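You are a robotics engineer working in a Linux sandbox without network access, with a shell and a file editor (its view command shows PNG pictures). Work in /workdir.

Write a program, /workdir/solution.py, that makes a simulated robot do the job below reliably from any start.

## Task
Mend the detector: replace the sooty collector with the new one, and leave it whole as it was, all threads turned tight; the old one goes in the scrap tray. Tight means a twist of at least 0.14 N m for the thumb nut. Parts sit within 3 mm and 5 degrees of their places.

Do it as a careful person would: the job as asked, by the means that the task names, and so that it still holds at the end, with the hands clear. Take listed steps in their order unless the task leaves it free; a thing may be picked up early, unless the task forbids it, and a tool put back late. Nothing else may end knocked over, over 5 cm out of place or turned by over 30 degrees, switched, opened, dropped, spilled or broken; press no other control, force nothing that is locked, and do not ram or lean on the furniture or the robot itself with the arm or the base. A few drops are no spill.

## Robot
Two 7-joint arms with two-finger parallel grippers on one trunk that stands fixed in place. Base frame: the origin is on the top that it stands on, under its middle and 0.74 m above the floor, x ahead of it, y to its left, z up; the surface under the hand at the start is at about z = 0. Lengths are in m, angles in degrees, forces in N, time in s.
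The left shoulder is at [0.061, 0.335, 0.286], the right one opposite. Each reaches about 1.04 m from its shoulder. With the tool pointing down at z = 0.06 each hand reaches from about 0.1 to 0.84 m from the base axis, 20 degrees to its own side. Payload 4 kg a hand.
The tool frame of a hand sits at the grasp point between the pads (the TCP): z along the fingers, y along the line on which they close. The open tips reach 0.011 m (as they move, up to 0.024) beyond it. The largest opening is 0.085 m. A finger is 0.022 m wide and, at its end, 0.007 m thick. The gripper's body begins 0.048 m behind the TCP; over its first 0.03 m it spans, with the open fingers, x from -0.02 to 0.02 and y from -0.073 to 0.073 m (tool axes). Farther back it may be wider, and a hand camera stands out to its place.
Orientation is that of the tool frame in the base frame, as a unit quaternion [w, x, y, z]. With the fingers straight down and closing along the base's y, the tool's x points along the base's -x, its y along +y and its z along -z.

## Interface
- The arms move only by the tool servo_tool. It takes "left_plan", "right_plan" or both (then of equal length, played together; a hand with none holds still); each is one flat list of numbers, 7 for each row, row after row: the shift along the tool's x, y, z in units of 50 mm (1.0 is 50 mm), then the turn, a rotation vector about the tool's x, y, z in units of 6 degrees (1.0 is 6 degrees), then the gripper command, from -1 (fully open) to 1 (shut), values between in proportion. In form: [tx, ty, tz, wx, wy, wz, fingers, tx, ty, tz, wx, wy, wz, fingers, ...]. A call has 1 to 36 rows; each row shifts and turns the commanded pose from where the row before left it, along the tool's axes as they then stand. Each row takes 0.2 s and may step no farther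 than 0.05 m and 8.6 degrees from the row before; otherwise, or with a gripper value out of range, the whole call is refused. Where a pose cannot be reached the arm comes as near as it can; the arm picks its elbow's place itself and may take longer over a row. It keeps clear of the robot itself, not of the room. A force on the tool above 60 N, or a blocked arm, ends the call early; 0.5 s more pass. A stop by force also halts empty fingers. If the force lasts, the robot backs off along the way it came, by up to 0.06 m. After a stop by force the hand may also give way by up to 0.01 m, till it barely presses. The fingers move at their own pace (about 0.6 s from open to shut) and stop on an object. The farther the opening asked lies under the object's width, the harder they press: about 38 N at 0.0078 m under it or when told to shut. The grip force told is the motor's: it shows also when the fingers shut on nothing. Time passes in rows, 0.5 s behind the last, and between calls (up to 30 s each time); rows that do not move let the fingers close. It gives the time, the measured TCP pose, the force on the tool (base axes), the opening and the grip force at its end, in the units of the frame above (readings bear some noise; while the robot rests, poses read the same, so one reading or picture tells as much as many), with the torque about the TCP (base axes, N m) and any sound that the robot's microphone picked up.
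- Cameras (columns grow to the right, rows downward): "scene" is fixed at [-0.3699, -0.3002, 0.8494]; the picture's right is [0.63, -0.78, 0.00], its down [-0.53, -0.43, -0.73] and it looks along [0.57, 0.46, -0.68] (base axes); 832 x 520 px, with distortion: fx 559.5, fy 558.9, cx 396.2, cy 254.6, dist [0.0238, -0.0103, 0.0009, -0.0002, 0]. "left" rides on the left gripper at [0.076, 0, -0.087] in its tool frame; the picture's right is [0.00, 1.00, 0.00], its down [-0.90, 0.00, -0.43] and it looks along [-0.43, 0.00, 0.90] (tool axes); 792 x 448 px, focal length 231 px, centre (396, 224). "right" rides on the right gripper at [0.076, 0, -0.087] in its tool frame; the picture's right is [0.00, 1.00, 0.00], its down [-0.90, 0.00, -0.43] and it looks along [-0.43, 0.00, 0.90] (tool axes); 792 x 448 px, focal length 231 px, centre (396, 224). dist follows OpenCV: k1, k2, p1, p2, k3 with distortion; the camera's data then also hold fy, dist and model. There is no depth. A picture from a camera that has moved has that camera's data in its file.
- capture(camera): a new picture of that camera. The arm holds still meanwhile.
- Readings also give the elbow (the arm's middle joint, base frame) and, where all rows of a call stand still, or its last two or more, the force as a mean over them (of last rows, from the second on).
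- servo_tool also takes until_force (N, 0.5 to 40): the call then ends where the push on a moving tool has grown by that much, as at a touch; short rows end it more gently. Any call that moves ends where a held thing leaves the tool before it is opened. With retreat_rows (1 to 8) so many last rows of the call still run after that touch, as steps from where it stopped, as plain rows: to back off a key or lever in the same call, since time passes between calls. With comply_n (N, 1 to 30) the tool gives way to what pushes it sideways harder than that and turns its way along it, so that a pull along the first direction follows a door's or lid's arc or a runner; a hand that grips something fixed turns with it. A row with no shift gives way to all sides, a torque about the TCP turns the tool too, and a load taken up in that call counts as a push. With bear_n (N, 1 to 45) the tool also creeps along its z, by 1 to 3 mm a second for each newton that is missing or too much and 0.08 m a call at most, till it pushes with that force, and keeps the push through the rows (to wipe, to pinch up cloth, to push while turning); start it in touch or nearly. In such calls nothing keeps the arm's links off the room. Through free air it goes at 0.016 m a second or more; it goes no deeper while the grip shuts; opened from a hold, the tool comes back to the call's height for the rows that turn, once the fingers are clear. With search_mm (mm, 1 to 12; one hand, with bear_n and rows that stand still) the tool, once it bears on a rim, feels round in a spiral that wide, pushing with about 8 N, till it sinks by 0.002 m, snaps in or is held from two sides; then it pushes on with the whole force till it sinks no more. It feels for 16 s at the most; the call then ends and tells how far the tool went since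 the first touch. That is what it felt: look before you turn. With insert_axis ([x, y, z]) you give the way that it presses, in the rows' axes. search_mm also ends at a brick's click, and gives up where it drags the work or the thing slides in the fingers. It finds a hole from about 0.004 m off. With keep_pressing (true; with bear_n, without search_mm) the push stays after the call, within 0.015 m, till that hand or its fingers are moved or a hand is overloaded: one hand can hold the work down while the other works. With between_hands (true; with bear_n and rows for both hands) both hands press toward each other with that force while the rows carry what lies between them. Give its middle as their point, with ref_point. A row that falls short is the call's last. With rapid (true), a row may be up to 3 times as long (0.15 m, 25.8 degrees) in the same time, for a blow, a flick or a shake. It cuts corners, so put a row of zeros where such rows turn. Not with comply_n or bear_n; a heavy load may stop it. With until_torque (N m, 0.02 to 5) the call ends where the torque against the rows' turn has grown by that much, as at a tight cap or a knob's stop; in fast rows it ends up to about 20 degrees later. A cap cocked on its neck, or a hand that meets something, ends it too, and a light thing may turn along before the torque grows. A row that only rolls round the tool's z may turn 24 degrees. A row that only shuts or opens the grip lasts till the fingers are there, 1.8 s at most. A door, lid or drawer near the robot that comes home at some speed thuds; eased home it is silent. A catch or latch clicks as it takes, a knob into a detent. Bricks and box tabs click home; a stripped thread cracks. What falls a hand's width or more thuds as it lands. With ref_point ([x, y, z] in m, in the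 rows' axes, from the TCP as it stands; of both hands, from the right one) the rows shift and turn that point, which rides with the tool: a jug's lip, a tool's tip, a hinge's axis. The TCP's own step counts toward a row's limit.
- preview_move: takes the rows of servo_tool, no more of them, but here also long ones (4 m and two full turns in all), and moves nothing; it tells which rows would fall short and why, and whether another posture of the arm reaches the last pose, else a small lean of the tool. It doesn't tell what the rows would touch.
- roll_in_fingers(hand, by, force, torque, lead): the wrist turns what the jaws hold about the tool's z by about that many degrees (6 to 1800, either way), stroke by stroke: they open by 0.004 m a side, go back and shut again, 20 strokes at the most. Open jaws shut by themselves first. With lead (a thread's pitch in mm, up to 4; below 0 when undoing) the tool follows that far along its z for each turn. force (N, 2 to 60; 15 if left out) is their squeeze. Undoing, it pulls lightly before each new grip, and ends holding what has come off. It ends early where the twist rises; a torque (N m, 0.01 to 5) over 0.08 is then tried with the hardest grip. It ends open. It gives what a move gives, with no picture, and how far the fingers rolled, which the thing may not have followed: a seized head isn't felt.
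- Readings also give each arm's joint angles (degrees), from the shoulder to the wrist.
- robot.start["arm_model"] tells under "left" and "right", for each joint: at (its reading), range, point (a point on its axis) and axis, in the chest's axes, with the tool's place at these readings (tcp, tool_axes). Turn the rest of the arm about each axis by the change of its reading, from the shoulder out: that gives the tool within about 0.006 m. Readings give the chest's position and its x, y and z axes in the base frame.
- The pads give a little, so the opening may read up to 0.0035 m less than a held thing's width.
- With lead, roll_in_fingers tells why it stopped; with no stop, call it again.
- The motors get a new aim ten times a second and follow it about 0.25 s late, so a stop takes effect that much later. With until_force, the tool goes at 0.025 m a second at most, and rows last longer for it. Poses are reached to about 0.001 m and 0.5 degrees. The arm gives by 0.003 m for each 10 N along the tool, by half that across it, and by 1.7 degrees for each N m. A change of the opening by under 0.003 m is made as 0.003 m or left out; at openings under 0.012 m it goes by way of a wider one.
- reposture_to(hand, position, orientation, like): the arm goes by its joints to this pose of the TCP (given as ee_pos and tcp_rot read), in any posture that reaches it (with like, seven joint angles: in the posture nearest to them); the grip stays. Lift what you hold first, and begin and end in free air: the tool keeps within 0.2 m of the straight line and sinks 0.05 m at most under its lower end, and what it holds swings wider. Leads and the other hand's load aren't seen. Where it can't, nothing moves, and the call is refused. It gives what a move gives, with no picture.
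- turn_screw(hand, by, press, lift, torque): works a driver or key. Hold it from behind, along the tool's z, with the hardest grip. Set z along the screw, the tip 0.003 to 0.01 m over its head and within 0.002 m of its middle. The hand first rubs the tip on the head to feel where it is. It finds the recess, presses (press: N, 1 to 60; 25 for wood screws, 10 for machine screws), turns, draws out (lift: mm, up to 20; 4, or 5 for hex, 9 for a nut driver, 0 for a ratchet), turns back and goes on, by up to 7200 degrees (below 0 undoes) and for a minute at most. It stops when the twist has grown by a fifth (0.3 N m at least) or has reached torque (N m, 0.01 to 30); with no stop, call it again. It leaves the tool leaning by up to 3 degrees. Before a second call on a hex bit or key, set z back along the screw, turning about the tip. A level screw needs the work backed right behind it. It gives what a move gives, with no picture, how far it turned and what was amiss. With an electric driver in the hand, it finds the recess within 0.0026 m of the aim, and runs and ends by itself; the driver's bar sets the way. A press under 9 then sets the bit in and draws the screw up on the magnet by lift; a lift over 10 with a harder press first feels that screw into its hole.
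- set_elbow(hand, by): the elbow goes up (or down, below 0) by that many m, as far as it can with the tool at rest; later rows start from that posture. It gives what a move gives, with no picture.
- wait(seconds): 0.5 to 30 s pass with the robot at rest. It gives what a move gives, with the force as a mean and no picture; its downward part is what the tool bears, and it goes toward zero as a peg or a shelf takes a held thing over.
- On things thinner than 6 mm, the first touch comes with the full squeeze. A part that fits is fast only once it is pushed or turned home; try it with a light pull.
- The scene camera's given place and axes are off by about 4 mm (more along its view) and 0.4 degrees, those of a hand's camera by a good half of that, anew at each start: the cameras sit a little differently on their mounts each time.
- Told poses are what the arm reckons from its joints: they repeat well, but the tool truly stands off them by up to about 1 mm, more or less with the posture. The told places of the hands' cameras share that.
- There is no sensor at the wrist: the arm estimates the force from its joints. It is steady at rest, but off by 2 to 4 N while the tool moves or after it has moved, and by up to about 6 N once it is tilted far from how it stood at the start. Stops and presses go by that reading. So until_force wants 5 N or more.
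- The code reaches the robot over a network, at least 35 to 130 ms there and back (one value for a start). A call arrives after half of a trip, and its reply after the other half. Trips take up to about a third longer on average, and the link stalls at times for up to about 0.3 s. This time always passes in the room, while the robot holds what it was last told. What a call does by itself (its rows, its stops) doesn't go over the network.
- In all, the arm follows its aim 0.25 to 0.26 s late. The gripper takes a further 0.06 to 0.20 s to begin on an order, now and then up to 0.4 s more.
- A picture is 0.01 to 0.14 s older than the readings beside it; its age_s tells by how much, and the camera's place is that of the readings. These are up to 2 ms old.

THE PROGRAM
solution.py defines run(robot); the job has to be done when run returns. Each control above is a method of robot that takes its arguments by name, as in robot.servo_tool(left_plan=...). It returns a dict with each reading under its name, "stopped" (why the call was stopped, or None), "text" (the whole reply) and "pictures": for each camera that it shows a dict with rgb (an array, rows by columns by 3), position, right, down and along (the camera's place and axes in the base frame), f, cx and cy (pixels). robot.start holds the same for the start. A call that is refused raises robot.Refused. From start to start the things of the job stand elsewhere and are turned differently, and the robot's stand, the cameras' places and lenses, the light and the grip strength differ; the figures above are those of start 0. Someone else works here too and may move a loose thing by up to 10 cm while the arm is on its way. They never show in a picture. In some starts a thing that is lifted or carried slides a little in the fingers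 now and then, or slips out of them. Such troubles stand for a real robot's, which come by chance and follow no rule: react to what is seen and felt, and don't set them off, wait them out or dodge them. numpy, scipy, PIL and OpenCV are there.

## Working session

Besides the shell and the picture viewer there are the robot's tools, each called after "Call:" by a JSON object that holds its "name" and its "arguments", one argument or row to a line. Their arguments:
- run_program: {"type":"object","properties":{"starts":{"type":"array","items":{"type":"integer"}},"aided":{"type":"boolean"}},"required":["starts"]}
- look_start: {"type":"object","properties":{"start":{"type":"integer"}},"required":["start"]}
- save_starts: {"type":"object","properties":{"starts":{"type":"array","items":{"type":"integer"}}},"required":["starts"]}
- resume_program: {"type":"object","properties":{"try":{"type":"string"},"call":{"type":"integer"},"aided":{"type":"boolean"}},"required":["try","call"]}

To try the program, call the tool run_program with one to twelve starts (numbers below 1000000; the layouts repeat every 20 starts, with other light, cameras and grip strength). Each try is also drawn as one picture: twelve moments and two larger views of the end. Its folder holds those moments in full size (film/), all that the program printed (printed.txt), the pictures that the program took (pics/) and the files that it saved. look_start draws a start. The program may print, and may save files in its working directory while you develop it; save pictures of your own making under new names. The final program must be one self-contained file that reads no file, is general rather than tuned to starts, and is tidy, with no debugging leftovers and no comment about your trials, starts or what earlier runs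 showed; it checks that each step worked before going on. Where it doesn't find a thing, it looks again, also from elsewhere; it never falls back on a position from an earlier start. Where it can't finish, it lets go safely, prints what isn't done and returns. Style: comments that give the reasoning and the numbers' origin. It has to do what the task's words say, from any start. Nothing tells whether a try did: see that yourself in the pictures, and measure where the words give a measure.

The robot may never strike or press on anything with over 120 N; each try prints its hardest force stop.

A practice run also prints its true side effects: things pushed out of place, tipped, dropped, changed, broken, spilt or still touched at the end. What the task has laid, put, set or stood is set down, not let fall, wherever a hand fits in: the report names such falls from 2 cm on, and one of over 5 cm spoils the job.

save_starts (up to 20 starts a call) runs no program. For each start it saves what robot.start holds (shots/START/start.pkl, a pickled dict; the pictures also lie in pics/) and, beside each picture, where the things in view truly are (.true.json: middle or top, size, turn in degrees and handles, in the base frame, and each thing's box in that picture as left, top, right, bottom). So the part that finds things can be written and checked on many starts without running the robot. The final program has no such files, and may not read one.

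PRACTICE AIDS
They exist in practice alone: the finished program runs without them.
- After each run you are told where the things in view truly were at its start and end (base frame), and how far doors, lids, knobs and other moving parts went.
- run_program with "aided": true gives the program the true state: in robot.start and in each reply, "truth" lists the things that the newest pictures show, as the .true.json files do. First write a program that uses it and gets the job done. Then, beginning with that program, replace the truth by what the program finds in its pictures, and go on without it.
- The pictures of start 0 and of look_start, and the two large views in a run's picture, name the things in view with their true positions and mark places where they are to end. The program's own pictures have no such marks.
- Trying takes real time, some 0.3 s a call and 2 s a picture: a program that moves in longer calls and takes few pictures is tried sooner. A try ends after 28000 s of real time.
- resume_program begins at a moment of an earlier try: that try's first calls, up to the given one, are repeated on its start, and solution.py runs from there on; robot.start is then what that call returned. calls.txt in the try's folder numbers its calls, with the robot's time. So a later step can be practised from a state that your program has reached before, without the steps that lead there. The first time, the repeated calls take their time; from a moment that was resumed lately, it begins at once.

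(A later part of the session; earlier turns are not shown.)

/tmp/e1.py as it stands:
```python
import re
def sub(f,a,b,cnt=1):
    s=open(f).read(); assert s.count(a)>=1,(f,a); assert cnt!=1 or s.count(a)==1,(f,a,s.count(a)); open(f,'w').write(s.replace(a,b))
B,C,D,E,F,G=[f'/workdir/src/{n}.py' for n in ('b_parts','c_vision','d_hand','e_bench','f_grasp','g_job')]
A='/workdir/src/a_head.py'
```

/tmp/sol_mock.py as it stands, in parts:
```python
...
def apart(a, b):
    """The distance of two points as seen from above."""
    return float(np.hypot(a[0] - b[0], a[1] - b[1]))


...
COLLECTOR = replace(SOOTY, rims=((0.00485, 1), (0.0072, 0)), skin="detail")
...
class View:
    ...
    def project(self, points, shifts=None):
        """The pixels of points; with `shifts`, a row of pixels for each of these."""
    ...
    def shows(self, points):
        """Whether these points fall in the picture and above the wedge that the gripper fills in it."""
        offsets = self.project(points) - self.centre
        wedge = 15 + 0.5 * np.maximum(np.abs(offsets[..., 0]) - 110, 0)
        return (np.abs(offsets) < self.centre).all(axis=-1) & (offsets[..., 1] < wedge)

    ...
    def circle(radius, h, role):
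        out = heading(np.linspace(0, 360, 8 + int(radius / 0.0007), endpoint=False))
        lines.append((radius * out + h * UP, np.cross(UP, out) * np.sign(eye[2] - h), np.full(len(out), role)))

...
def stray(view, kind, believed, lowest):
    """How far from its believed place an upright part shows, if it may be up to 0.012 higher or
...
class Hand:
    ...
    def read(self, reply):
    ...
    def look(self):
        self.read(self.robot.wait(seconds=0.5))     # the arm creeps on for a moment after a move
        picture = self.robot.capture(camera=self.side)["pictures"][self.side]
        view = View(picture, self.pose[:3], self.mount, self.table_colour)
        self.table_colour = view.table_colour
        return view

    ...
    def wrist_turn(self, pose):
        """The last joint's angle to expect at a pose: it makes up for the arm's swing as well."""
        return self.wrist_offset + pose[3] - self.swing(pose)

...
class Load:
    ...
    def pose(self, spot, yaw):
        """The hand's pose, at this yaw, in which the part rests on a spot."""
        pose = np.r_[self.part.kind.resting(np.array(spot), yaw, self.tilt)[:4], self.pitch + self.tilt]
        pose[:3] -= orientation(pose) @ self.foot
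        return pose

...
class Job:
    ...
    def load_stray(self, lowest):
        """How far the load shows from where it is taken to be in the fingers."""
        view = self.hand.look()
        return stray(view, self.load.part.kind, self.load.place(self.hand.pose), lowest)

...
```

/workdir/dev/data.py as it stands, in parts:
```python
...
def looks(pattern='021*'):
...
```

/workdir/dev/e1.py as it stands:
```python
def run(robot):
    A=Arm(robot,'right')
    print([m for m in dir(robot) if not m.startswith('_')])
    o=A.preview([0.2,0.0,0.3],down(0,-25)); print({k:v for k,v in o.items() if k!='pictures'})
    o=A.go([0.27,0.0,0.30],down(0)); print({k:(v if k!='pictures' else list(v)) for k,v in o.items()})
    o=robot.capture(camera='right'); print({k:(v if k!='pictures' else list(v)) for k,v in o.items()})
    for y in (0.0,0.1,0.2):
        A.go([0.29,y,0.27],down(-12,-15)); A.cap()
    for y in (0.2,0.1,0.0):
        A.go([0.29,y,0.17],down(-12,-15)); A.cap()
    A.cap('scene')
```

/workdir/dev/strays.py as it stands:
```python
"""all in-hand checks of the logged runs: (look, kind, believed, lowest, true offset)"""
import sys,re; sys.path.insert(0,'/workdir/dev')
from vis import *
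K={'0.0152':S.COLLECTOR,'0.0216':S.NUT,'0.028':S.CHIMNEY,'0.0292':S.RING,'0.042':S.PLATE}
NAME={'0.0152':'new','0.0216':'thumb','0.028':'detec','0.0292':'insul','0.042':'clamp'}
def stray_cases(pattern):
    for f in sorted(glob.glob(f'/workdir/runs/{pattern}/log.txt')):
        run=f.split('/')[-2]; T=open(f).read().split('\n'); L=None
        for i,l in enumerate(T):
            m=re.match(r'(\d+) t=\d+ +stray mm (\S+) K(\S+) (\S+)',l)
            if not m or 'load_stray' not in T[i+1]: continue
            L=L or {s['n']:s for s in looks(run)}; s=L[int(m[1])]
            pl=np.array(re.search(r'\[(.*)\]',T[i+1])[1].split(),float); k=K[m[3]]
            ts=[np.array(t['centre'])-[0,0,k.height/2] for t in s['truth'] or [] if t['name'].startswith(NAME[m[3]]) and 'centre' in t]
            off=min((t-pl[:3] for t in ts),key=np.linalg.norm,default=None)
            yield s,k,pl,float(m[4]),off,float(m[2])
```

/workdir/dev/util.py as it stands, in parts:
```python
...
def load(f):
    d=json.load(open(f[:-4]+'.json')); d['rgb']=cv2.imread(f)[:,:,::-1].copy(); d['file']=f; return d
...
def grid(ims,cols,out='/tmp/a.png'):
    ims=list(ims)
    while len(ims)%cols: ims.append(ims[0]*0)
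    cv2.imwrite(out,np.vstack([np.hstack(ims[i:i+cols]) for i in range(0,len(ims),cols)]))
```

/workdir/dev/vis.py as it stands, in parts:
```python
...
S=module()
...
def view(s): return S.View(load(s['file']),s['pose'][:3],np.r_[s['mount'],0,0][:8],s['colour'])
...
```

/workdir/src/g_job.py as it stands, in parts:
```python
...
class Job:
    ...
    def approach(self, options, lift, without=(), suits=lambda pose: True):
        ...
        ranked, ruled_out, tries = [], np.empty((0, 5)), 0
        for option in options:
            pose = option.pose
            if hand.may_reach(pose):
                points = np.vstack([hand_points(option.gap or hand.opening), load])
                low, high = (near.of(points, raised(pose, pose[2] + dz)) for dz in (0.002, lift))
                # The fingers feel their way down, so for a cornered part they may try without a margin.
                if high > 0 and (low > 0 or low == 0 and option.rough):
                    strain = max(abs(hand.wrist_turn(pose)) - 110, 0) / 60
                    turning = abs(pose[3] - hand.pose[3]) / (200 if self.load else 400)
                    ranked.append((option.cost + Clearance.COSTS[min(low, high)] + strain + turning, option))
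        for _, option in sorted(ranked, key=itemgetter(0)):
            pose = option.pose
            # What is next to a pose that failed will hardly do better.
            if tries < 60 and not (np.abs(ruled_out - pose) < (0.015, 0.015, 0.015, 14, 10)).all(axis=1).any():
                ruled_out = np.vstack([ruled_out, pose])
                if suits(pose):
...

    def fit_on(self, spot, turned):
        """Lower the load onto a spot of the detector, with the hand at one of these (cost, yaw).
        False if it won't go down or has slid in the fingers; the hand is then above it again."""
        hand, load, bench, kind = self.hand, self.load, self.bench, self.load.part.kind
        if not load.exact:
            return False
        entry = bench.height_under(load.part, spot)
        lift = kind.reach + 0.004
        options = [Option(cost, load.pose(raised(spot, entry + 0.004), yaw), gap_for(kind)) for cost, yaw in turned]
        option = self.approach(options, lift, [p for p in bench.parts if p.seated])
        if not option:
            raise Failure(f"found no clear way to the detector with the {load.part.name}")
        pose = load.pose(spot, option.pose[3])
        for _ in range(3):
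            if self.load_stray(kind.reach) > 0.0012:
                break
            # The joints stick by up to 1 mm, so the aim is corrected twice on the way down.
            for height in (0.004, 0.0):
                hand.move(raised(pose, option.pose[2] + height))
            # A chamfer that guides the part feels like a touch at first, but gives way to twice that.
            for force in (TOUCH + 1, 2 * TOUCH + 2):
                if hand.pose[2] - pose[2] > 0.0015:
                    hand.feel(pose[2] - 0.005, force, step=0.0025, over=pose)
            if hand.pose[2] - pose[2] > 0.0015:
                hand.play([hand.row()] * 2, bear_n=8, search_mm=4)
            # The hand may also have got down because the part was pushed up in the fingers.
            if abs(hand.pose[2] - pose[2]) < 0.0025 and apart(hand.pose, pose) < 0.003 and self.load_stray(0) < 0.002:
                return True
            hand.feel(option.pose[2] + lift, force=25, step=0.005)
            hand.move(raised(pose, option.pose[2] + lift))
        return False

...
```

View /tmp/a.png

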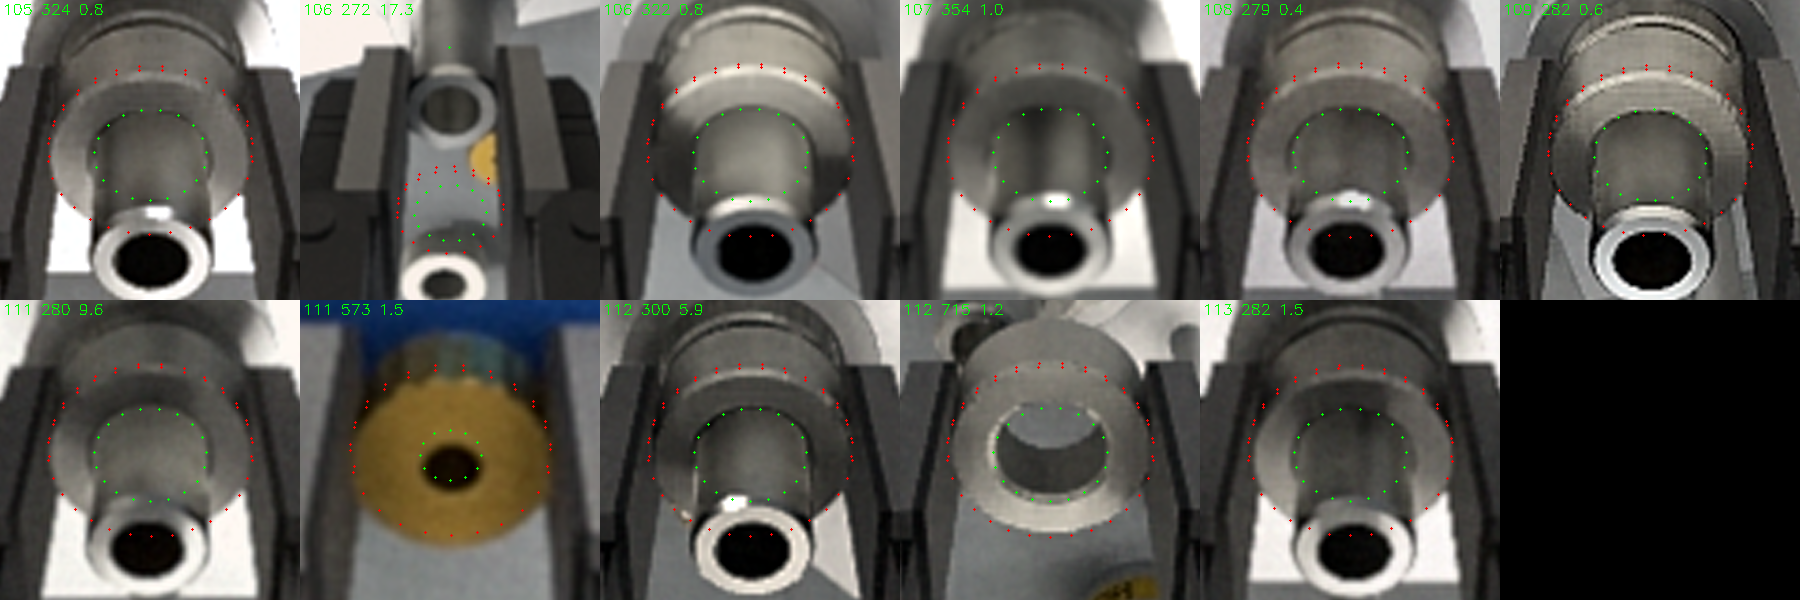

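```bash
cd /workdir && python - <<'E'
import sys; sys.path.insert(0,'dev')
from vis import *
for run in ('032_start112','032_start111'):
  last=None
  for s in looks(run):
    if s['n']>270:
        t=[(t['centre'],t.get('tilt')) for t in s['truth'] or [] if t['name']=='new collector']
        if t and t!=last: print(run,s['n'],t); last=t
E
sed -n '/^6[0-9][0-9] /,$p' runs/032_start112/log.txt | grep "feel\|fit_on\|stray mm\|reply" | cut -c1-150 | head -70
```

```text
032_start112 272 [([0.139, 0.136, 0.114], 0)]
032_start112 277 [([0.138, 0.136, 0.07], 0)]
032_start112 284 [([0.138, 0.135, 0.07], 0)]
032_start112 300 [([0.138, 0.136, 0.07], 0)]
032_start112 350 [([0.138, 0.135, 0.07], 0)]
032_start112 355 [([0.138, 0.136, 0.07], 0)]
032_start112 364 [([0.138, 0.135, 0.07], 0)]
032_start112 393 [([0.138, 0.136, 0.07], 0)]
032_start112 411 [([0.138, 0.135, 0.07], 0)]
032_start112 439 [([0.139, 0.135, 0.07], 0)]
032_start112 443 [([0.138, 0.135, 0.07], 0)]
032_start112 459 [([0.138, 0.136, 0.07], 0)]
032_start112 487 [([0.138, 0.135, 0.07], 0)]
032_start112 496 [([0.138, 0.136, 0.07], 0)]
032_start112 517 [([0.138, 0.135, 0.07], 0)]
032_start112 544 [([0.138, 0.136, 0.07], 0)]
032_start112 553 [([0.138, 0.135, 0.07], 0)]
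032_start112 589 [([0.138, 0.136, 0.07], 0)]
032_start112 593 [([0.138, 0.135, 0.07], 0)]
032_start112 598 [([0.138, 0.136, 0.07], 0)]
032_start112 609 [([0.137, 0.135, 0.07], 0)]
032_start112 625 [([0.139, 0.135, 0.07], 0)]
032_start112 657 [([0.144, 0.13, 0.079], 6)]
032_start112 678 [([0.144, 0.129, 0.079], 6)]
032_start112 687 [([0.143, 0.128, 0.079], 10)]
032_start112 704 [([0.143, 0.127, 0.079], 10)]
032_start112 748 [([0.142, 0.127, 0.078], 0)]
032_start112 757 [([0.142, 0.126, 0.078], 0)]
032_start111 275 [([0.138, 0.134, 0.07], 0)]
032_start111 326 [([0.138, 0.135, 0.07], 0)]
032_start111 371 [([0.138, 0.134, 0.07], 0)]
032_start111 389 [([0.138, 0.135, 0.07], 0)]
032_start111 400 [([0.138, 0.134, 0.07], 0)]
032_start111 416 [([0.138, 0.135, 0.07], 0)]
032_start111 420 [([0.138, 0.134, 0.07], 0)]
032_start111 425 [([0.138, 0.135, 0.07], 0)]
032_start111 470 [([0.138, 0.134, 0.07], 0)]
032_start111 474 [([0.138, 0.135, 0.07], 0)]
032_start111 479 [([0.138, 0.134, 0.07], 0)]
032_start111 502 [([0.139, 0.135, 0.07], 0)]
600 t=972   < fit_on -> False 
603 t=982     = feel 0.012 -> True 26.800 
611 t=991     = feel 0.026 -> False 25.500 
616 t=996     = feel 0.043 -> False 43.900 
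616 t=996   > fit_on [0.1381 0.1353 0.0590] list49
620 t=1004     stray mm 0.334 K0.0292 0.012
623 t=1010     = feel 0.080 7.000 -> True 84.500 
625 t=1011     stray mm 5.688 K0.0292 0
626 t=1014     = feel 0.138 -> False 138.900 
629 t=1016     stray mm 0.222 K0.0292 0.012
632 t=1022     = feel 0.080 7.000 -> True 84.500 
634 t=1023     stray mm 5.811 K0.0292 0
635 t=1026     = feel 0.138 -> False 139.000 
638 t=1028     stray mm 0.431 K0.0292 0.012
641 t=1032     = feel 0.080 7.000 -> True 115.900 
642 t=1033     = feel 0.080 14.000 -> True 115.800 
643    reply ['the right tool went since the first touch: [0.0007, -0.0012, 0.0]']
645 t=1053     stray mm 5.380 K0.0292 0
646 t=1056     = feel 0.138 -> False 133.300 
647 t=1057   < fit_on -> False 
651 t=1070     = feel 0.011 -> True 23.700 
659 t=1080     = feel 0.026 -> False 25.800 
664 t=1085     = feel 0.043 -> False 43.500 
664 t=1085   > fit_on [0.1381 0.1353 0.0590] list49
669 t=1096     stray mm 0.238 K0.0292 0.012
672 t=1099     = feel 0.080 7.000 -> True 127.400 
673 t=1101     = feel 0.080 14.000 -> True 127.500 
674    reply ['the right tool went since the first touch: [0.0006, 0.0013, 0.0001]']
675 t=1119     = feel 0.138 -> False 134.400 
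678 t=1121     stray mm 0.210 K0.0292 0.012
681 t=1124     = feel 0.080 7.000 -> True 127.900 
682 t=1125     = feel 0.080 14.000 -> True 127.800 
683    reply ['the right tool went since the first touch: [0.0002, 0.0012, 0.0]']
684 t=1144     = feel 0.138 -> False 134.700 
687 t=1146     stray mm 0.275 K0.0292 0.012
690 t=1149     = feel 0.080 7.000 -> True 127.400 
691 t=1150     = feel 0.080 14.000 -> True 127.400 
692    reply ['the right tool went since the first touch: [0.0007, -0.0001, 0.0001]']
693 t=1168     = feel 0.138 -> False 134.600 
694 t=1170   < fit_on -> False 
697 t=1180     = feel 0.011 -> True 26.000 
706 t=1190     = feel 0.026 -> False 25.900 
711 t=1195     = feel 0.044 -> False 43.500 
711 t=1195   > fit_on [0.1381 0.1353 0.0590] list49
715 t=1203     stray mm 1.224 K0.0292 0.012
715 t=1203   < fit_on -> False 
722 t=1214     = feel 0.012 -> True 26.300 
730 t=1223     = feel 0.026 -> False 25.400 
735 t=1229     = feel 0.043 -> False 43.200 
735 t=1229   > fit_on [0.1381 0.1353 0.0590] list49
739 t=1237     stray mm 0.070 K0.0292 0.012
742 t=1240     = feel 0.080 7.000 -> True 126.900 
743 t=1242     = feel 0.080 14.000 -> True 126.900 
744    reply ['the right tool went since the first touch: [0.0004, -0.0001, -0.0008]']
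745 t=1260     = feel 0.138 -> False 134.200 
748 t=1262     stray mm 0.355 K0.0292 0.012
751 t=1265     = feel 0.080 7.000 -> True 125.700 
752 t=1266     = feel 0.080 14.000 -> True 125.800 
753    reply ['the right tool went since the first touch: [0.0002, -0.0003, 0.0]']
754 t=1285     = feel 0.138 -> False 134.000 
757 t=1287     stray mm 0.229 K0.0292 0.012
760 t=1290     = feel 0.080 7.000 -> True 125.600 
761 t=1292     = feel 0.080 14.000 -> True 125.600 
762    reply ['the right tool went since the first touch: [0.0002, -0.0001, 0.0]']
763 t=1310     = feel 0.138 -> False 133.900 
764 t=1311   < fit_on -> False 
775 t=1320     = feel 0.011 -> True 25.800 
783 t=1330     = feel 0.026 -> False 26.400 
788 t=1335     = feel 0.044 -> False 43.800 
788 t=1335   > fit_on [0.1381 0.1353 0.0590] list49
```

```bash
cd /workdir && cat > /tmp/s5.py <<'E'
import sys; sys.path.insert(0,'/workdir/dev')
from strays import *
import collections
R=collections.defaultdict(list)
for pat in ('02[4-9]*','03*'):
  for s,k,pl,low,off,was in stray_cases(pat):
    v=view(s)
    if k is S.RING and low==0:
        c=np.array([*DET[int(s['run'].split('start')[1])%20],0.048,0,0]); R['tip'].append(S.stray(v,S.COLLECTOR,c,0)*1000)
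    else:
        x=S.stray(v,k,pl,low)*1000; R[k.width,low].append(x)
        if x>1.1 or (off is not None and np.linalg.norm(off)>0.003): print(s['run'],s['n'],k.width,low,'%.1f'%x,None if off is None else off.round(4))
for k,v in R.items(): print(k,len(v),np.percentile(v,[50,90,99,100]).round(2))
print(np.round(R['tip'],1))
E
python /tmp/s5.py
```

```text
029_start3 275 0.0292 0.012 1.2 [0.0005 0.0001 0.0001]
029_start3 295 0.0292 0.012 1.2 [0.0005 0.0002 0.001 ]
029_start4 458 0.0216 0.0 1.2 [-0.0008 -0.0005 -0.    ]
032_start106 272 0.0152 0.029 17.3 [-0.0002  0.0001 -0.0244]
032_start111 375 0.0292 0.012 1.1 [ 0.0009 -0.0009  0.0002]
032_start111 573 0.0216 0.0 1.5 [0.0009 0.     0.0012]
032_start112 715 0.0292 0.012 1.2 [-0.0004 -0.0003  0.0008]
032_start113 276 0.0292 0.012 1.2 [-0.0005  0.      0.0005]
(0.0152, 0.029) 13 [ 0.34  0.61 15.26 17.26]
(0.0152, 0.0) 12 [0.41 0.49 0.59 0.6 ]
(0.0292, 0.012) 61 [0.44 0.87 1.23 1.25]
tip 49 [0.9  1.3  1.79 2.09]
(0.028, 0.032) 11 [0.43 0.61 0.95 0.99]
(0.028, 0.0) 11 [0.29 0.69 0.8  0.82]
(0.042, 0.009) 11 [0.32 0.78 0.82 0.82]
(0.042, 0.0) 11 [0.24 0.66 0.68 0.68]
(0.0216, 0.011) 23 [0.32 0.6  0.93 0.94]
(0.0216, 0.0) 23 [0.3  0.83 1.45 1.53]
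[0.3 1.2 0.3 1.5 0.8 2.1 0.7 0.1 0.3 1.2 1.4 1.3 1.1 0.7 1.  1.1 1.4 1.4
 0.8 0.4 1.1 0.8 1.1 1.2 0.8 1.1 1.2 1.  0.9 0.6 1.1 0.9 0.7 0.6 0.1 1.2
 0.9 0.8 0.9 0.  1.2 0.5 0.2 0.7 0.9 0.8 0.5 1.1 1.3]
```

```bash
cd /workdir && grep -A14 "STEP fitting the chimney" runs/032_start106/log.txt | grep -v "^    *T\|locate\|= fit " | cut -c1-170; grep -A16 "STEP taking off the chimney" runs/032_start106/log.txt | grep "approach\|grip\|set_down" | cut -c1-170; echo; grep -A16 "STEP taking off the clamp" runs/032_start105/log.txt | grep "approach\|grip\|set_down" | cut -c1-170;  grep -A26 "STEP fitting the clamp" runs/032_start105/log.txt | grep "approach\|grip\|set_down\|preview" | cut -c1-200; grep -A26 "STEP fitting the chim" runs/032_start106/log.txt | grep "approach\|grip\|set_down\|preview" | cut -c1-200
```

```text
324 t=580 STEP fitting the chimney
324 t=580 > carry chimney f
324 t=580   > take chimney 0.000
327 t=586     = approach -> O(0.7 [0.1615 -0.0358 0.0580 -30.1 0.0] t0 g46) 
329 t=587     = sight -> True chimney [0.1626 -0.0361 -0.0000 29.9 0.0] 
331 t=592     = feel 0.058 -> False 58.300 
333 t=593     = reach_for -> (O(0.7 [0.1626 -0.0361 0.0580 -30.1 0.0] t0 g46) True) chimney [0.1627 -0.0357 0.0004 29.9 0.0] 
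335 t=595     = grip -> None 28.200 [-0.0003 0.0000 0.0579] 0.140 0.000 True 
336 t=597     = feel 0.095 -> False 95.400 
336 t=597   > fit_on [0.1383 0.1342 0.0500] list49
190 t=367     = approach -> O(0.0 [0.1383 0.1342 0.1080 90.0 0.0] t0 g46) 
196 t=375     = grip -> None 28.200 [0.0008 0.0000 0.0577] -0.162 0.000 False 
199 t=384     = approach -> O(1.4 [0.1625 -0.0357 0.0577 30.0 -0.2] t0 g46) 
202 t=390     = set_down [0.1625 -0.0357 0.0577 30.0 -0.2] -> None [0.1621 -0.0356 0.1076 29.9 -0.0] 

173 t=346     = approach -> O(0.0 [0.1382 0.0851 0.1045 89.8 0.0] t0 g60) 
179 t=353     = grip -> None 42.200 [0.0004 0.0000 0.0239] 0.081 0.000 False 
182 t=363     = approach -> O(1.4 [0.1942 0.2844 0.0239 60.0 0.1] t0 g60) 
185 t=368     = set_down [0.1942 0.2844 0.0239 60.0 0.1] -> None [0.1936 0.2846 0.0738 59.8 -0.0] 
352 t=634     = approach -> O(0.0 [0.1945 0.2845 0.0245 59.8 0.0] t0 g60) 
360 t=643     = grip -> None 42.200 [-0.0006 0.0000 0.0252] -0.014 0.000 True 
363 t=652     = approach -> O(3.0 [0.1382 0.0856 0.1452 -90.2 -0.0] t0 g60) 
327 t=586     = approach -> O(0.7 [0.1615 -0.0358 0.0580 -30.1 0.0] t0 g46) 
335 t=595     = grip -> None 28.200 [-0.0003 0.0000 0.0579] 0.140 0.000 True 
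338 t=603     = approach -> O(3.0 [0.1382 0.1342 0.1539 -30.0 0.1] t0 g46) 
```

```bash
cd /workdir && sed -n '/^360 t/,/^364 t/p' runs/032_start105/log.txt | cut -c1-250; sed -n '/^324 t/,/^339 t/p' runs/032_start106/log.txt | grep "preview\|approach" | cut -c1-250; grep -m3 "reach_for\|grip" runs/032_start105/log.txt | cut -c1-200; python - <<'E'
import sys; sys.path.insert(0,'/workdir/dev')
from vis import *
for s in looks('032_start105'):
    if s['n'] in (175,178,365,354): print(s['n'],s['pose'].round(3))
E
sed -n '170,186p;360,366p' runs/032_start105/calls.txt | cut -c1-150
```

```text
360 t=643     = grip -> None 42.200 [-0.0006 0.0000 0.0252] -0.014 0.000 True 
361 t=645     = feel 0.040 -> False 39.100 
361 t=645   > fit_on [0.1382 0.0851 0.0800] ((0 -270.164) (3 -90.164) (0 89.836) (3 269.836) (0 449.836))
363 t=652     = approach -> O(3.0 [0.1382 0.0856 0.1452 -90.2 -0.0] t0 g60) 
365 t=654     = fit -> ([0.1385 0.0846 0.1330 -89.7 0.0] 0.985) 
365 t=654     stray mm 0.415 K0.042 0.009
365 t=654     = load_stray 0.009 -> 0.000 [0.1387 0.0850 0.1330 -89.8 0.1] 
          T clamp[0.139, 0.086, 0.139]y90.0t0 
368 t=660     = feel 0.100 7.000 -> True 104.500 
370 t=662     = fit -> ([0.1382 0.0844 0.0793 -90.3 0.0] 0.985) 
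370 t=662     stray mm 0.112 K0.042 0
370 t=662     = load_stray 0 -> 0.000 [0.1381 0.0845 0.0793 -90.3 0.0] 
          T clamp[0.138, 0.086, 0.085]y90.0t0 
370 t=662   < fit_on -> True 
372 t=664 STEP screwing on the first nut
          T new c[0.139, 0.085, 0.07]y18.0t0 detec[0.138, 0.086, 0.083]y-91.0t0 clamp[0.138, 0.086, 0.085]y90.0t0 thumb[0.242, 0.188, 0.007]y5.0t0 thumb[0.259, 0.092, 0.007]y-16.0t0 sooty[0.183, -0.058, 0.026]y-120.0t0 scrap[0.184, -0.058, 0.013]y-17
372 t=664 > carry first thumb nut f
372 t=664   > take first thumb nut 0.000
375 t=669     = approach -> O(0.0 [0.2593 0.0920 0.0265 -59.8 0.0] t0 g40) 
377 t=670     = locate -> ((0.855 [0.2593 0.0920 0.0000 0.0 0.0])) 
377 t=670     = fit -> ([0.2594 0.0920 -0.0000 -59.8 0.0] 0.946) 
377 t=670     = sight -> True first thumb nut [0.2594 0.0920 -0.0000 -59.8 0.0] 
          T thumb[0.242, 0.188, 0.007]y5.0t0 thumb[0.259, 0.092, 0.007]y-16.0t0 
379 t=675     = feel 0.026 -> False 26.700 
381 t=676     = fit -> ([0.2593 0.0919 -0.0000 -59.8 0.0] 0.903) 
381 t=676     = reach_for -> (O(0.0 [0.2594 0.0920 0.0265 -59.8 0.0] t0 g40) True) first thumb nut [0.2593 0.0919 -0.0000 -59.8 0.0] 
383 t=678     = grip -> None 21.100 [0.0000 0.0000 0.0269] 0.470 0.000 True 
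384 t=680     = feel 0.043 -> False 42.800 
384 t=680   > sweep [0.1381 0.0351]
385 t=680   < sweep -> ([0.1381 0.0351 0.1165 36.7 0.0] 188.000) 
385 t=680   > fit_on [0.1381 0.0351 0.0960] ((0 36.651))
387    reply ['heard: thud', 'stopped in row 7 (right hand): the held thing left the tool; the commanded pose is now the measured one']
387 t=683     ! approach Lost 
387 t=683   ! fit_on Lost 
387 t=683   > search first thumb nut
387 t=683     = leads -> () 
389 t=685     = approach -> O(0.0 [0.2724 0.0705 0.2200 -60.0 0.0] t0 g0) 
391 t=687     = locate -> ((0.858 [0.2588 0.0919 0.0000 0.0 0.0]) (0.229 [0.1793 0.0618 0.0136 -86.1 101.8]) (0.181 [0.1837 0.1165 0.0040 131.0 40.0]) (0.237 [0.1768 0.1104 0.0021 38.2 20.9])) cpu5
391 t=687     = leads -> ((0.858 [0.2588 0.0919 0.0000 0.0 0.0]) (0.199 [0.1793 0.0618 0.0136 -86.1 101.8]) (0.151 [0.1837 0.1165 0.0040 131.0 40.0]) (0.207 [0.1768 0.1104 0.0021 38.2 20.9])) cpu6
391 t=687     > confirm first thumb nut [0.2588 0.0919 0.0000 0.0 0.0]
393 t=696       = approach -> O(0.0 [0.2713 0.0703 0.0740 -60.0 0.0] t0 g0) 
397 t=702       = approach -> O(0.0 [0.2371 0.0794 0.0740 -150.0 0.0] t0 g0) 
399 t=703       = locate -> ((0.786 [0.2588 0.0919 0.0000 0.0 0.0])) cpu3
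399 t=703       = fit -> ([0.2588 0.0919 -0.0000 0.0 0.0] 0.812) 
399 t=703       = sight -> True first thumb nut [0.2588 0.0919 -0.0000 0.0 0.0] 
          T thumb[0.242, 0.188, 0.007]y5.0t0 thumb[0.259, 0.092, 0.007]y-15.0t0 cpu3
399 t=703     < confirm -> (True (V V)) 
399 t=703   > take first thumb nut 0.000
402 t=710     = approach -> O(0.7 [0.2588 0.0919 0.0265 -150.0 0.0] t0 g40) 
404 t=711     = locate -> ((0.808 [0.2588 0.0919 -0.0000 0.0 0.0])) 
404 t=711     = fit -> ([0.2586 0.0920 -0.0000 0.0 0.0] 0.758) 
404 t=711     = sight -> True first thumb nut [0.2586 0.0920 -0.0000 0.0 0.0] 
          T thumb[0.242, 0.188, 0.007]y5.0t0 thumb[0.259, 0.092, 0.007]y-15.0t0 
406 t=716     = feel 0.026 -> False 26.600 
408 t=717     = fit -> ([0.2587 0.0921 0.0005 0.0 0.0] 0.685) 
408 t=717     = reach_for -> (O(0.7 [0.2586 0.0920 0.0265 -150.0 0.0] t0 g40) True) first thumb nut [0.2587 0.0921 0.0005 0.0 0.0] 
410 t=720     = grip -> None 21.100 [0.0008 0.0000 0.0265] -0.162 0.000 True 
411 t=721     = feel 0.043 -> False 43.300 
411 t=721   > sweep [0.1381 0.0351]
412 t=721   < sweep -> ([0.1381 0.0351 0.1165 20.8 0.0] 188.000) 
412 t=721   > fit_on [0.1381 0.0351 0.0960] ((0 20.832))
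414 t=730     = approach -> O(0.0 [0.1388 0.0353 0.1295 20.8 -0.2] t0 g40) 
416 t=731     = fit -> ([0.1386 0.0355 0.1183 170.6 0.0] 0.790) 
416 t=731     stray mm 0.179 K0.0216 0.011
416 t=731     = load_stray 0.011 -> 0.000 [0.1385 0.0356 0.1183 170.6 0.3] 
          T thumb[0.242, 0.188, 0.007]y5.0t0 thumb[0.139, 0.036, 0.125]y156.0t1 
419 t=735     = feel 0.118 7.000 -> True 122.800 
421 t=736     = fit -> ([0.1378 0.0348 0.0963 171.1 0.0] 0.812) 
421 t=736     stray mm 0.178 K0.0216 0
421 t=736     = load_stray 0 -> 0.000 [0.1380 0.0349 0.0963 171.1 0.1] 
          T thumb[0.242, 0.188, 0.007]y5.0t0 thumb[0.138, 0.035, 0.103]y156.0t0 
421 t=736   < fit_on -> True 
421 t=736   > tighten first thumb nut [0.1381 0.0351 0.1165 20.8 0.0] 188.000 150.000
422 t=740     = twist 188.000 -> 188.575  21.100 (-0.110 0.150 -0.050) 
426 t=749     = twist 188.000 -> 188.557  21.800 (0.070 -0.110 0.120) 
430 t=757     = twist 188.000 -> 188.464  21.800 (0.040 -0.070 -0.040) 
434 t=765     = twist 188.000 -> 188.444  21.100 (0.020 -0.180 0.020) 
438 t=774     = twist 188.000 -> 188.671  21.100 (-0.110 -0.130 0.070) 
442 t=782     = twist 188.000 -> 188.690  21.800 (-0.110 -0.180 -0.050) 
446 t=792     = twist 188.000 -> 187.989  21.800 (0.270 -0.070 -0.080) 
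450 t=800     = twist 188.000 -> 188.572  21.100 (0.300 -0.200 -0.050) 
454 t=809     = twist 188.000 -> 188.578  21.800 (0.330 -0.230 0.000) 
458 t=818     = twist 188.000 -> 188.443  22.100 (0.230 0.060 -0.100) 
462 t=826     = twist 188.000 -> 188.333  21.800 (0.210 -0.300 0.120) 
466 t=835     = twist 188.000 -> 188.818  21.800 (0.200 -0.150 0.050) 
470 t=844     = twist 188.000 -> 187.877  22.100 (0.010 -0.020 0.100) 
474    reply ['stopped in row 3 (right hand): the torque grew by the amount asked; the commanded pose is now the measured one']
474 t=851     = twist 188.000 -> 24.171 stopped in row 3 (right hand): the torque grew by the amount asked; the commanded pose is  21.100 (0.200 -0.130 -0.200) 
478    reply ['stopped in row 3 (right hand): the torque grew by the amount asked; the commanded pose is now the measured one']
478 t=856     = twist 188.000 -> 25.436 stopped in row 3 (right hand): the torque grew by the amount asked; the commanded pose is  21.800 (0.370 -0.330 -0.080) 
482    reply ['stopped in row 3 (right hand): the torque grew by the amount asked; the commanded pose is now the measured one']
482 t=860     = twist 188.000 -> 1.978 stopped in row 3 (right hand): the torque grew by the amount asked; the commanded pose is  22.100 (-0.180 -0.130 -0.270) 
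486 t=867     = twist 180.000 -> 179.528  21.800 (0.080 -0.050 0.330) 
490 t=876     = twist 180.000 -> 179.775  21.800 (0.110 -0.310 0.310) 
494 t=882     = twist -150.000 -> -150.817  21.800 (0.270 0.000 0.010) 
499 t=887     = fit -> ([0.1377 0.0349 0.0900 89.8 0.0] 0.967) 
499 t=887     stray mm 0.433 K0.0216 0.002
501 t=889   < tighten -> True 
501 t=889 STEP screwing on the second nut
          T new c[0.139, 0.085, 0.07]y18.0t0 detec[0.138, 0.086, 0.083]y-91.0t0 clamp[0.139, 0.086, 0.085]y90.0t1 thumb[0.242, 0.188, 0.007]y5.0t0 thumb[0.138, 0.035, 0.097]y56.0t0 sooty[0.183, -0.058, 0.026]y-120.0t0 scrap[0.184, -0.058, 0.013]y-179
501 t=889 > carry second thumb nut f
501 t=889   > take second thumb nut 0.000
504 t=895     = approach -> O(0.0 [0.2416 0.1879 0.0265 30.1 0.0] t0 g40) 
506 t=896     = locate -> ((0.809 [0.2416 0.1879 0.0000 0.0 0.0])) 
506 t=896     = fit -> ([0.2414 0.1882 -0.0000 30.1 0.0] 1.000) 
506 t=896     = sight -> True second thumb nut [0.2414 0.1882 -0.0000 30.1 0.0] 
          T thumb[0.242, 0.188, 0.007]y5.0t0 thumb[0.138, 0.035, 0.097]y56.0t0 
508 t=901     = feel 0.026 -> False 26.400 
510 t=902     = fit -> ([0.2415 0.1879 0.0003 30.1 0.0] 0.979) 
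510 t=902     = reach_for -> (O(0.0 [0.2414 0.1882 0.0265 30.1 0.0] t0 g40) True) second thumb nut [0.2415 0.1879 0.0003 30.1 0.0] 
512 t=905     = grip -> None 22.100 [0.0007 0.0000 0.0260] 0.111 0.000 True 
513 t=906     = feel 0.043 -> False 43.500 
513 t=906   > sweep [0.1384 0.1351]
514 t=906   < sweep -> ([0.1384 0.1351 0.1165 34.3 0.0] 188.000) 
514 t=906   > fit_on [0.1384 0.1351 0.0960] ((0 34.261))
516 t=911     = approach -> O(0.0 [0.1390 0.1354 0.1290 34.3 0.1] t0 g40) 
518 t=912     = fit -> ([0.1384 0.1341 0.1181 34.1 0.0] 0.875) 
518 t=912     stray mm 0.567 K0.0216 0.011
518 t=912     = load_stray 0.011 -> 0.001 [0.1383 0.1346 0.1181 34.1 -0.1] 
          T thumb[0.138, 0.135, 0.125]y9.0t2 thumb[0.138, 0.035, 0.097]y56.0t0 
521 t=916     = feel 0.117 7.000 -> True 122.300 
523 t=917     = fit -> ([0.1379 0.1347 0.0963 34.1 0.0] 0.906) 
523 t=917     stray mm 0.456 K0.0216 0
523 t=917     = load_stray 0 -> 0.000 [0.1382 0.1350 0.0963 34.1 -0.0] 
          T thumb[0.138, 0.135, 0.103]y9.0t0 thumb[0.138, 0.035, 0.097]y56.0t0 
523 t=917   < fit_on -> True 
523 t=917   > tighten second thumb nut [0.1384 0.1351 0.1165 34.3 0.0] 188.000 0.000
524 t=921     = twist 188.000 -> 188.064  22.100 (0.100 0.040 0.180) 
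528 t=930     = twist 188.000 -> 188.568  21.800 (0.250 -0.110 -0.030) 
532 t=939     = twist 188.000 -> 188.423  21.100 (0.320 -0.040 0.000) 
536 t=948     = twist 188.000 -> 188.426  21.800 (0.080 -0.130 -0.080) 
540    reply ['stopped in row 9 (right hand): the torque grew by the amount asked; the commanded pose is now the measured one']
540 t=960     = twist 188.000 -> 187.699 stopped in row 9 (right hand): the torque grew by the amount asked; the commanded pose is  22.100 (-0.190 -0.180 0.140) 
544 t=968     = twist 188.000 -> 188.676  21.800 (0.660 0.070 -0.130) 
548 t=977     = twist 188.000 -> 188.427  21.100 (0.270 -0.290 0.030) 
552 t=986     = twist 188.000 -> 188.787  21.800 (0.180 -0.140 -0.040) 
556 t=995     = twist 188.000 -> 187.952  22.100 (0.420 -0.120 0.100) 
560 t=1003     = twist 188.000 -> 188.203  21.800 (0.450 -0.370 0.020) 
564 t=1012     = twist 188.000 -> 188.532  21.100 (0.170 0.100 0.060) 
568    reply ['stopped in row 5 (right hand): the torque grew by the amount asked; the commanded pose is now the measured one']
568 t=1020     = twist 188.000 -> 76.530 stopped in row 5 (right hand): the torque grew by the amount asked; the commanded pose is  21.100 (0.190 -0.420 -0.120) 
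572    reply ['stopped in row 4 (right hand): the torque grew by the amount asked; the commanded pose is now the measured one']
572 t=1025     = twist 188.000 -> 45.895 stopped in row 4 (right hand): the torque grew by the amount asked; the commanded pose is  22.100 (0.220 0.010 -0.190) 
576    reply ['stopped in row 3 (right hand): the torque grew by the amount asked; the commanded pose is now the measured one']
576 t=1030     = twist 188.000 -> 3.478 stopped in row 3 (right hand): the torque grew by the amount asked; the commanded pose is  21.100 (0.340 -0.240 -0.140) 
580    reply ['stopped in row 3 (right hand): the torque grew by the amount asked; the commanded pose is now the measured one']
580 t=1034     = twist 188.000 -> 24.686 stopped in row 3 (right hand): the torque grew by the amount asked; the commanded pose is  21.100 (-0.020 -0.280 -0.240) 
584 t=1042     = twist 180.000 -> 179.384  21.800 (0.120 -0.010 0.220) 
588 t=1051     = twist 180.000 -> 179.604  21.800 (0.080 0.030 0.240) 
593 t=1057     = fit -> ([0.1378 0.1350 0.0900 89.8 0.0] 0.969) 
593 t=1057     stray mm 0.593 K0.0216 0.002
595 t=1060   < tighten -> True 
595 t=1060 STEP tightening the first nut
          T new c[0.139, 0.085, 0.07]y18.0t0 detec[0.138, 0.086, 0.083]y-91.0t0 clamp[0.139, 0.086, 0.085]y90.0t0 thumb[0.138, 0.135, 0.097]y-65.0t0 thumb[0.138, 0.035, 0.097]y56.0t0 sooty[0.183, -0.058, 0.026]y-120.0t0 scrap[0.184, -0.058, 0.013]y-1
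595 t=1060 > sweep [0.1381 0.0351 0.0900 89.8 0.0]
596 t=1060 < sweep -> ([0.1381 0.0351 0.1165 39.3 0.0] 188.000) 
599 t=1064 = approach -> O(0.0 [0.1381 0.0351 0.1165 39.3 0.0] t0 g40) 
603 t=1069 = feel 0.116 -> False 116.900 
603 t=1069 = reach_for -> (O(0.0 [0.1381 0.0351 0.1165 39.3 0.0] t0 g40) False) first thumb nut [0.1381 0.0351 0.0900 89.8 0.0] 
603 t=1069 > tighten first thumb nut [0.1381 0.0351 0.1165 39.3 0.0] 188.000
604    reply ['stopped in row 3 (right hand): the torque grew by the amount asked; the commanded pose is now the measured one']
604 t=1070   = twist 188.000 -> 2.645 stopped in row 3 (right hand): the torque grew by the amount asked; the commanded pose is  21.800 (0.180 -0.360 -0.090) 
608    reply ['stopped in row 3 (right hand): the torque grew by the amount asked; the commanded pose is now the measured one']
608 t=1075   = twist 188.000 -> 4.602 stopped in row 3 (right hand): the torque grew by the amount asked; the commanded pose is  21.800 (0.400 0.040 -0.040) 
612    reply ['stopped in row 3 (right hand): the torque grew by the amount asked; the commanded pose is now the measured one']
612 t=1079   = twist 188.000 -> 4.203 stopped in row 3 (right hand): the torque grew by the amount asked; the commanded pose is  21.800 (0.230 -0.140 -0.080) 
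616 t=1085   = twist 180.000 -> 180.146  21.100 (0.270 -0.390 0.210) 
620 t=1093   = twist 180.000 -> 180.254  21.100 (0.210 0.180 0.030) 
625 t=1100   = fit -> ([0.1378 0.0348 0.0900 89.8 0.0] 0.990) 
625 t=1100   stray mm 0.386 K0.0216 0.002
627 t=1103 < tighten -> True 
627 t=1103 STEP checking the scrap tray
          T new c[0.139, 0.085, 0.07]y18.0t0 detec[0.138, 0.086, 0.083]y-91.0t0 clamp[0.139, 0.086, 0.085]y90.0t0 thumb[0.138, 0.135, 0.097]y-65.0t0 thumb[0.138, 0.035, 0.097]y54.0t0 sooty[0.183, -0.058, 0.026]y-120.0t0 scrap[0.184, -0.058, 0.013]y-1
627 t=1103 > scrapped
629 t=1106   = approach -> O(0.0 [0.2047 -0.0449 0.1640 30.0 0.0] t0 g0) 
631 t=1107   = find_tray -> None ([0.1830 -0.0570] 0.000) 
631 t=1107   = locate -> ((0.944 [0.1831 -0.0574 0.0040 0.0 0.0])) 
631 t=1107   = fit -> ([0.1834 -0.0574 0.0040 59.8 0.0] 0.753) 
631 t=1107   = sight -> True sooty collector [0.1834 -0.0574 0.0040 59.8 0.0] 
          T sooty[0.183, -0.058, 0.026]y-120.0t0 
631 t=1107 < scrapped -> True 
631 t=1107 > withdraw
633 t=1113   = feel 0.250 -> False 249.700 
END T new c[0.139, 0.085, 0.07]y18.0t0 detec[0.138, 0.086, 0.083]y-91.0t0 clamp[0.139, 0.086, 0.085]y90.0t0 thumb[0.138, 0.135, 0.097]y-65.0t0 thumb[0.138, 0.035, 0.097]y54.0t0 sooty[0.183, -0.058, 0.026]y-120.0t0 scrap[0.184, -0.058, 0.013]y-179.0t0
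327 t=586     = approach -> O(0.7 [0.1615 -0.0358 0.0580 -30.1 0.0] t0 g46) 
338 t=603     = approach -> O(3.0 [0.1382 0.1342 0.1539 -30.0 0.1] t0 g46) 
350 t=624     = approach -> O(0.7 [0.3047 -0.2759 0.0245 -180.1 0.0] t0 g60) 
362 t=645     = approach -> O(0.0 [0.1383 0.1345 0.1447 -90.0 -0.1] t0 g60) 
374 t=662     = approach -> O(0.0 [0.0495 0.1401 0.0265 0.2 0.0] t0 g40) 
386 t=675     ! approach Lost 
388 t=678     = approach -> O(0.0 [0.0725 0.1264 0.2200 -30.0 0.0] t0 g0) 
392 t=688       = approach -> O(0.0 [0.0741 0.1363 0.0740 0.0 0.0] t0 g0) 
396 t=694       = approach -> O(0.0 [0.0366 0.1146 0.0740 -120.0 0.0] t0 g0) 
399 t=699     = approach -> None 
401 t=706     = approach -> O(1.7 [0.0491 0.1373 0.0255 0.0 0.0] t12 g40 ROUGH) 
406 t=712       = approach -> O(0.0 [0.0737 0.1374 0.0740 0.0 0.0] t0 g0) 
410 t=719       = approach -> O(0.0 [0.0362 0.1157 0.0740 -120.0 0.0] t0 g0) 
415 t=729     = approach -> O(0.7 [0.0483 0.1370 0.0265 0.0 0.0] t0 g40) 
427 t=743     = approach -> O(0.0 [0.1384 0.0842 0.1295 -32.4 0.3] t0 g40) 
525 t=937     = approach -> O(0.0 [0.0494 0.2038 0.0265 30.0 0.0] t0 g40) 
537 t=952     = approach -> O(0.0 [0.1382 0.1842 0.1286 -24.4 0.0] t0 g40) 
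620 t=1123 = approach -> O(0.0 [0.1384 0.0842 0.1165 -18.9 0.0] t0 g40) 
654 t=1178   = approach -> O(0.0 [0.1412 -0.1531 0.1640 -30.0 0.0] t0 g0) 
37 t=77       = reach_for -> (O(0.0 [0.1381 0.0351 0.1165 -226.0 0.0] t0 g40) False) first thumb nut [0.1381 0.0351 0.0900 89.8 0.0] 
107 t=212       = reach_for -> (O(0.0 [0.1384 0.1351 0.1165 -150.7 0.0] t0 g40) False) second thumb nut [0.1384 0.1351 0.0900 89.8 0.0] 
177 t=351     = reach_for -> (O(0.0 [0.1382 0.0851 0.1045 89.8 0.0] t0 g60) False) clamp plate [0.1382 0.0851 0.0800 89.8 0.0] 
175 [ 1.3900e-01  8.4000e-02  1.5500e-01  9.0162e+01 -4.0500e-01]
354 [ 0.194  0.284  0.075 60.002  0.214]
365 [ 1.3900e-01  8.6000e-02  1.5800e-01 -8.9838e+01  8.1000e-02]
170 340.2 s servo_tool
171 341.4 s servo_tool
172 342.4 s preview_move
173 345.6 s servo_tool
174 346.7 s wait
175 346.8 s capture
176 348.4 s servo_tool
177 350.6 s servo_tool
178 352.3 s servo_tool
179 353.4 s wait
180 356.5 s servo_tool
181 358.4 s preview_move
182 363.4 s servo_tool
183 365.3 s servo_tool
184 366.4 s servo_tool
185 367.6 s servo_tool
186 368.8 s servo_tool
360 643.1 s wait
361 644.7 s servo_tool
362 645.6 s preview_move
363 652.4 s servo_tool
364 653.5 s wait
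365 653.7 s capture
366 654.8 s servo_tool
```

```bash
cd /workdir && cat > /tmp/e2.py <<'E'
exec(open('/tmp/e1.py').read())
sub(G,"strain = max(abs(hand.wrist_turn(pose)) - 110, 0) / 60","strain = max(abs(hand.wrist_turn(pose)) - 110, 0) / 30")
sub(G,'''    def fit_on(self, spot, turned):''','''    def load_is_down(self):
        """Whether the load has come down with the hand, rather than been pushed up in the fingers."""
        if self.load.part is self.ring:
            # Its top then lies in the hand's shadow, but the collector's bright tip shows above it.
            return stray(self.hand.look(), COLLECTOR, self.new.place, 0) < 0.003
        return self.load_stray(0) < 0.002

    def fit_on(self, spot, turned):''')
sub(G,'''            # The hand may also have got down because the part was pushed up in the fingers.
            if abs(hand.pose[2] - pose[2]) < 0.0025 and apart(hand.pose, pose) < 0.003 and self.load_stray(0) < 0.002:''',
'''            if abs(hand.pose[2] - pose[2]) < 0.0025 and apart(hand.pose, pose) < 0.003 and self.load_is_down():''')
sub(G,"if self.load_stray(kind.reach) > 0.0012:","if self.load_stray(kind.reach) > 0.0015:")
E
python /tmp/e2.py; sed -n '/^23[5-9] t/,/^29[0-9] t/p' runs/032_start107/log.txt | grep -v "locate\|= fit \|preview" | cut -c1-170 | head -40
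```

```text
236 t=454   = find_tray -> None ([0.1170 -0.1650] 88.000) 
236 t=454   = sight -> True sooty collector [0.1178 -0.1357 0.0040 -120.1 0.0] 
          T sooty[0.118, -0.136, 0.026]y60.0t0 
236 t=454 < scrapped -> True 
236 t=454 STEP fitting the new collector
          T new c[0.017, 0.235, 0.022]y-124.0t0 insul[0.226, -0.084, 0.007]y-150.0t0 detec[0.226, 0.061, 0.033]y-105.0t0 clamp[0.242, 0.301, 0.005]y-120.0t0 thumb[0.21, -
236 t=454 > carry new collector f
236 t=454   > take new collector 0.000
242 t=462     = approach -> O(7.3 [0.0201 0.2283 0.0409 -75.0 36.0] t0 g33) 
244 t=463     > search first thumb nut
244 t=463       = leads -> () 
246 t=468       = approach -> O(0.0 [0.0619 0.1180 0.2200 -60.0 0.0] t0 g0) 
248 t=469       = leads -> ((0.814 [0.0503 0.1396 0.0000 0.0 0.0]) (-0.056 [0.1747 0.1097 0.0340 194.0 40.0]) (-0.062 [0.1751 0.1671 0.0340 146.0 40.0]) (-0.010 [0.1933 0
248 t=469       > confirm first thumb nut [0.0503 0.1396 0.0000 0.0 0.0]
250 t=479         = approach -> O(0.0 [0.0628 0.1179 0.0740 -60.0 0.0] t0 g0) 
254 t=485         = approach -> O(0.0 [0.0287 0.1271 0.0740 -150.0 0.0] t0 g0) 
256 t=486         = sight -> True first thumb nut [0.0502 0.1397 -0.0000 0.0 0.0] 
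          T thumb[0.21, -0.003, 0.007]y-12.0t0 thumb[0.05, 0.14, 0.007]y50.0t0 
256 t=486       < confirm -> (True (V V)) 
266 t=495     = approach -> O(7.3 [0.0201 0.2283 0.0409 -75.0 36.0] t0 g33) 
268 t=496     > search first thumb nut
268 t=496       = leads -> () 
270 t=501       = approach -> O(0.0 [0.0627 0.1181 0.2200 -60.0 0.0] t0 g0) 
272 t=502       = leads -> ((0.803 [0.0507 0.1393 0.0000 0.0 0.0]) (-0.064 [0.1690 0.1098 0.0340 94.0 40.0]) (-0.066 [0.1753 0.1666 0.0340 143.0 40.0]) (-0.010 [0.1936 0.
272 t=502       > confirm first thumb nut [0.0507 0.1393 0.0000 0.0 0.0]
274 t=513         = approach -> O(0.0 [0.0724 0.1268 0.0740 -30.0 0.0] t0 g0) 
278 t=519         = approach -> O(0.0 [0.0632 0.1609 0.0740 60.0 0.0] t0 g0) 
280 t=520         = sight -> True first thumb nut [0.0505 0.1398 -0.0000 0.0 0.0] 
          T thumb[0.21, -0.003, 0.007]y-12.0t0 thumb[0.05, 0.14, 0.007]y50.0t0 
280 t=520       < confirm -> (True (V V)) 
```

```bash
cd /workdir && python - <<'E'
import sys; sys.path.insert(0,'dev')
from vis import *
ims=[]
for s in looks('032_start107'):
    if s['n'] in (244,268):
        v=view(s); p=np.array([0.05,0.14,0.014]); u=v.project(p); print(u,v.shows(p)); im=np.clip(v.rgb*130,0,255).astype(np.uint8)[:,:,::-1].copy(); cv2.circle(im,tuple(int(x) for x in u),14,(0,255,0),1); ims.append(im)
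grid(ims,2)
E
```

```text
[405.77078404 401.6457984 ] False
[406.48034819 402.81855198] False
```

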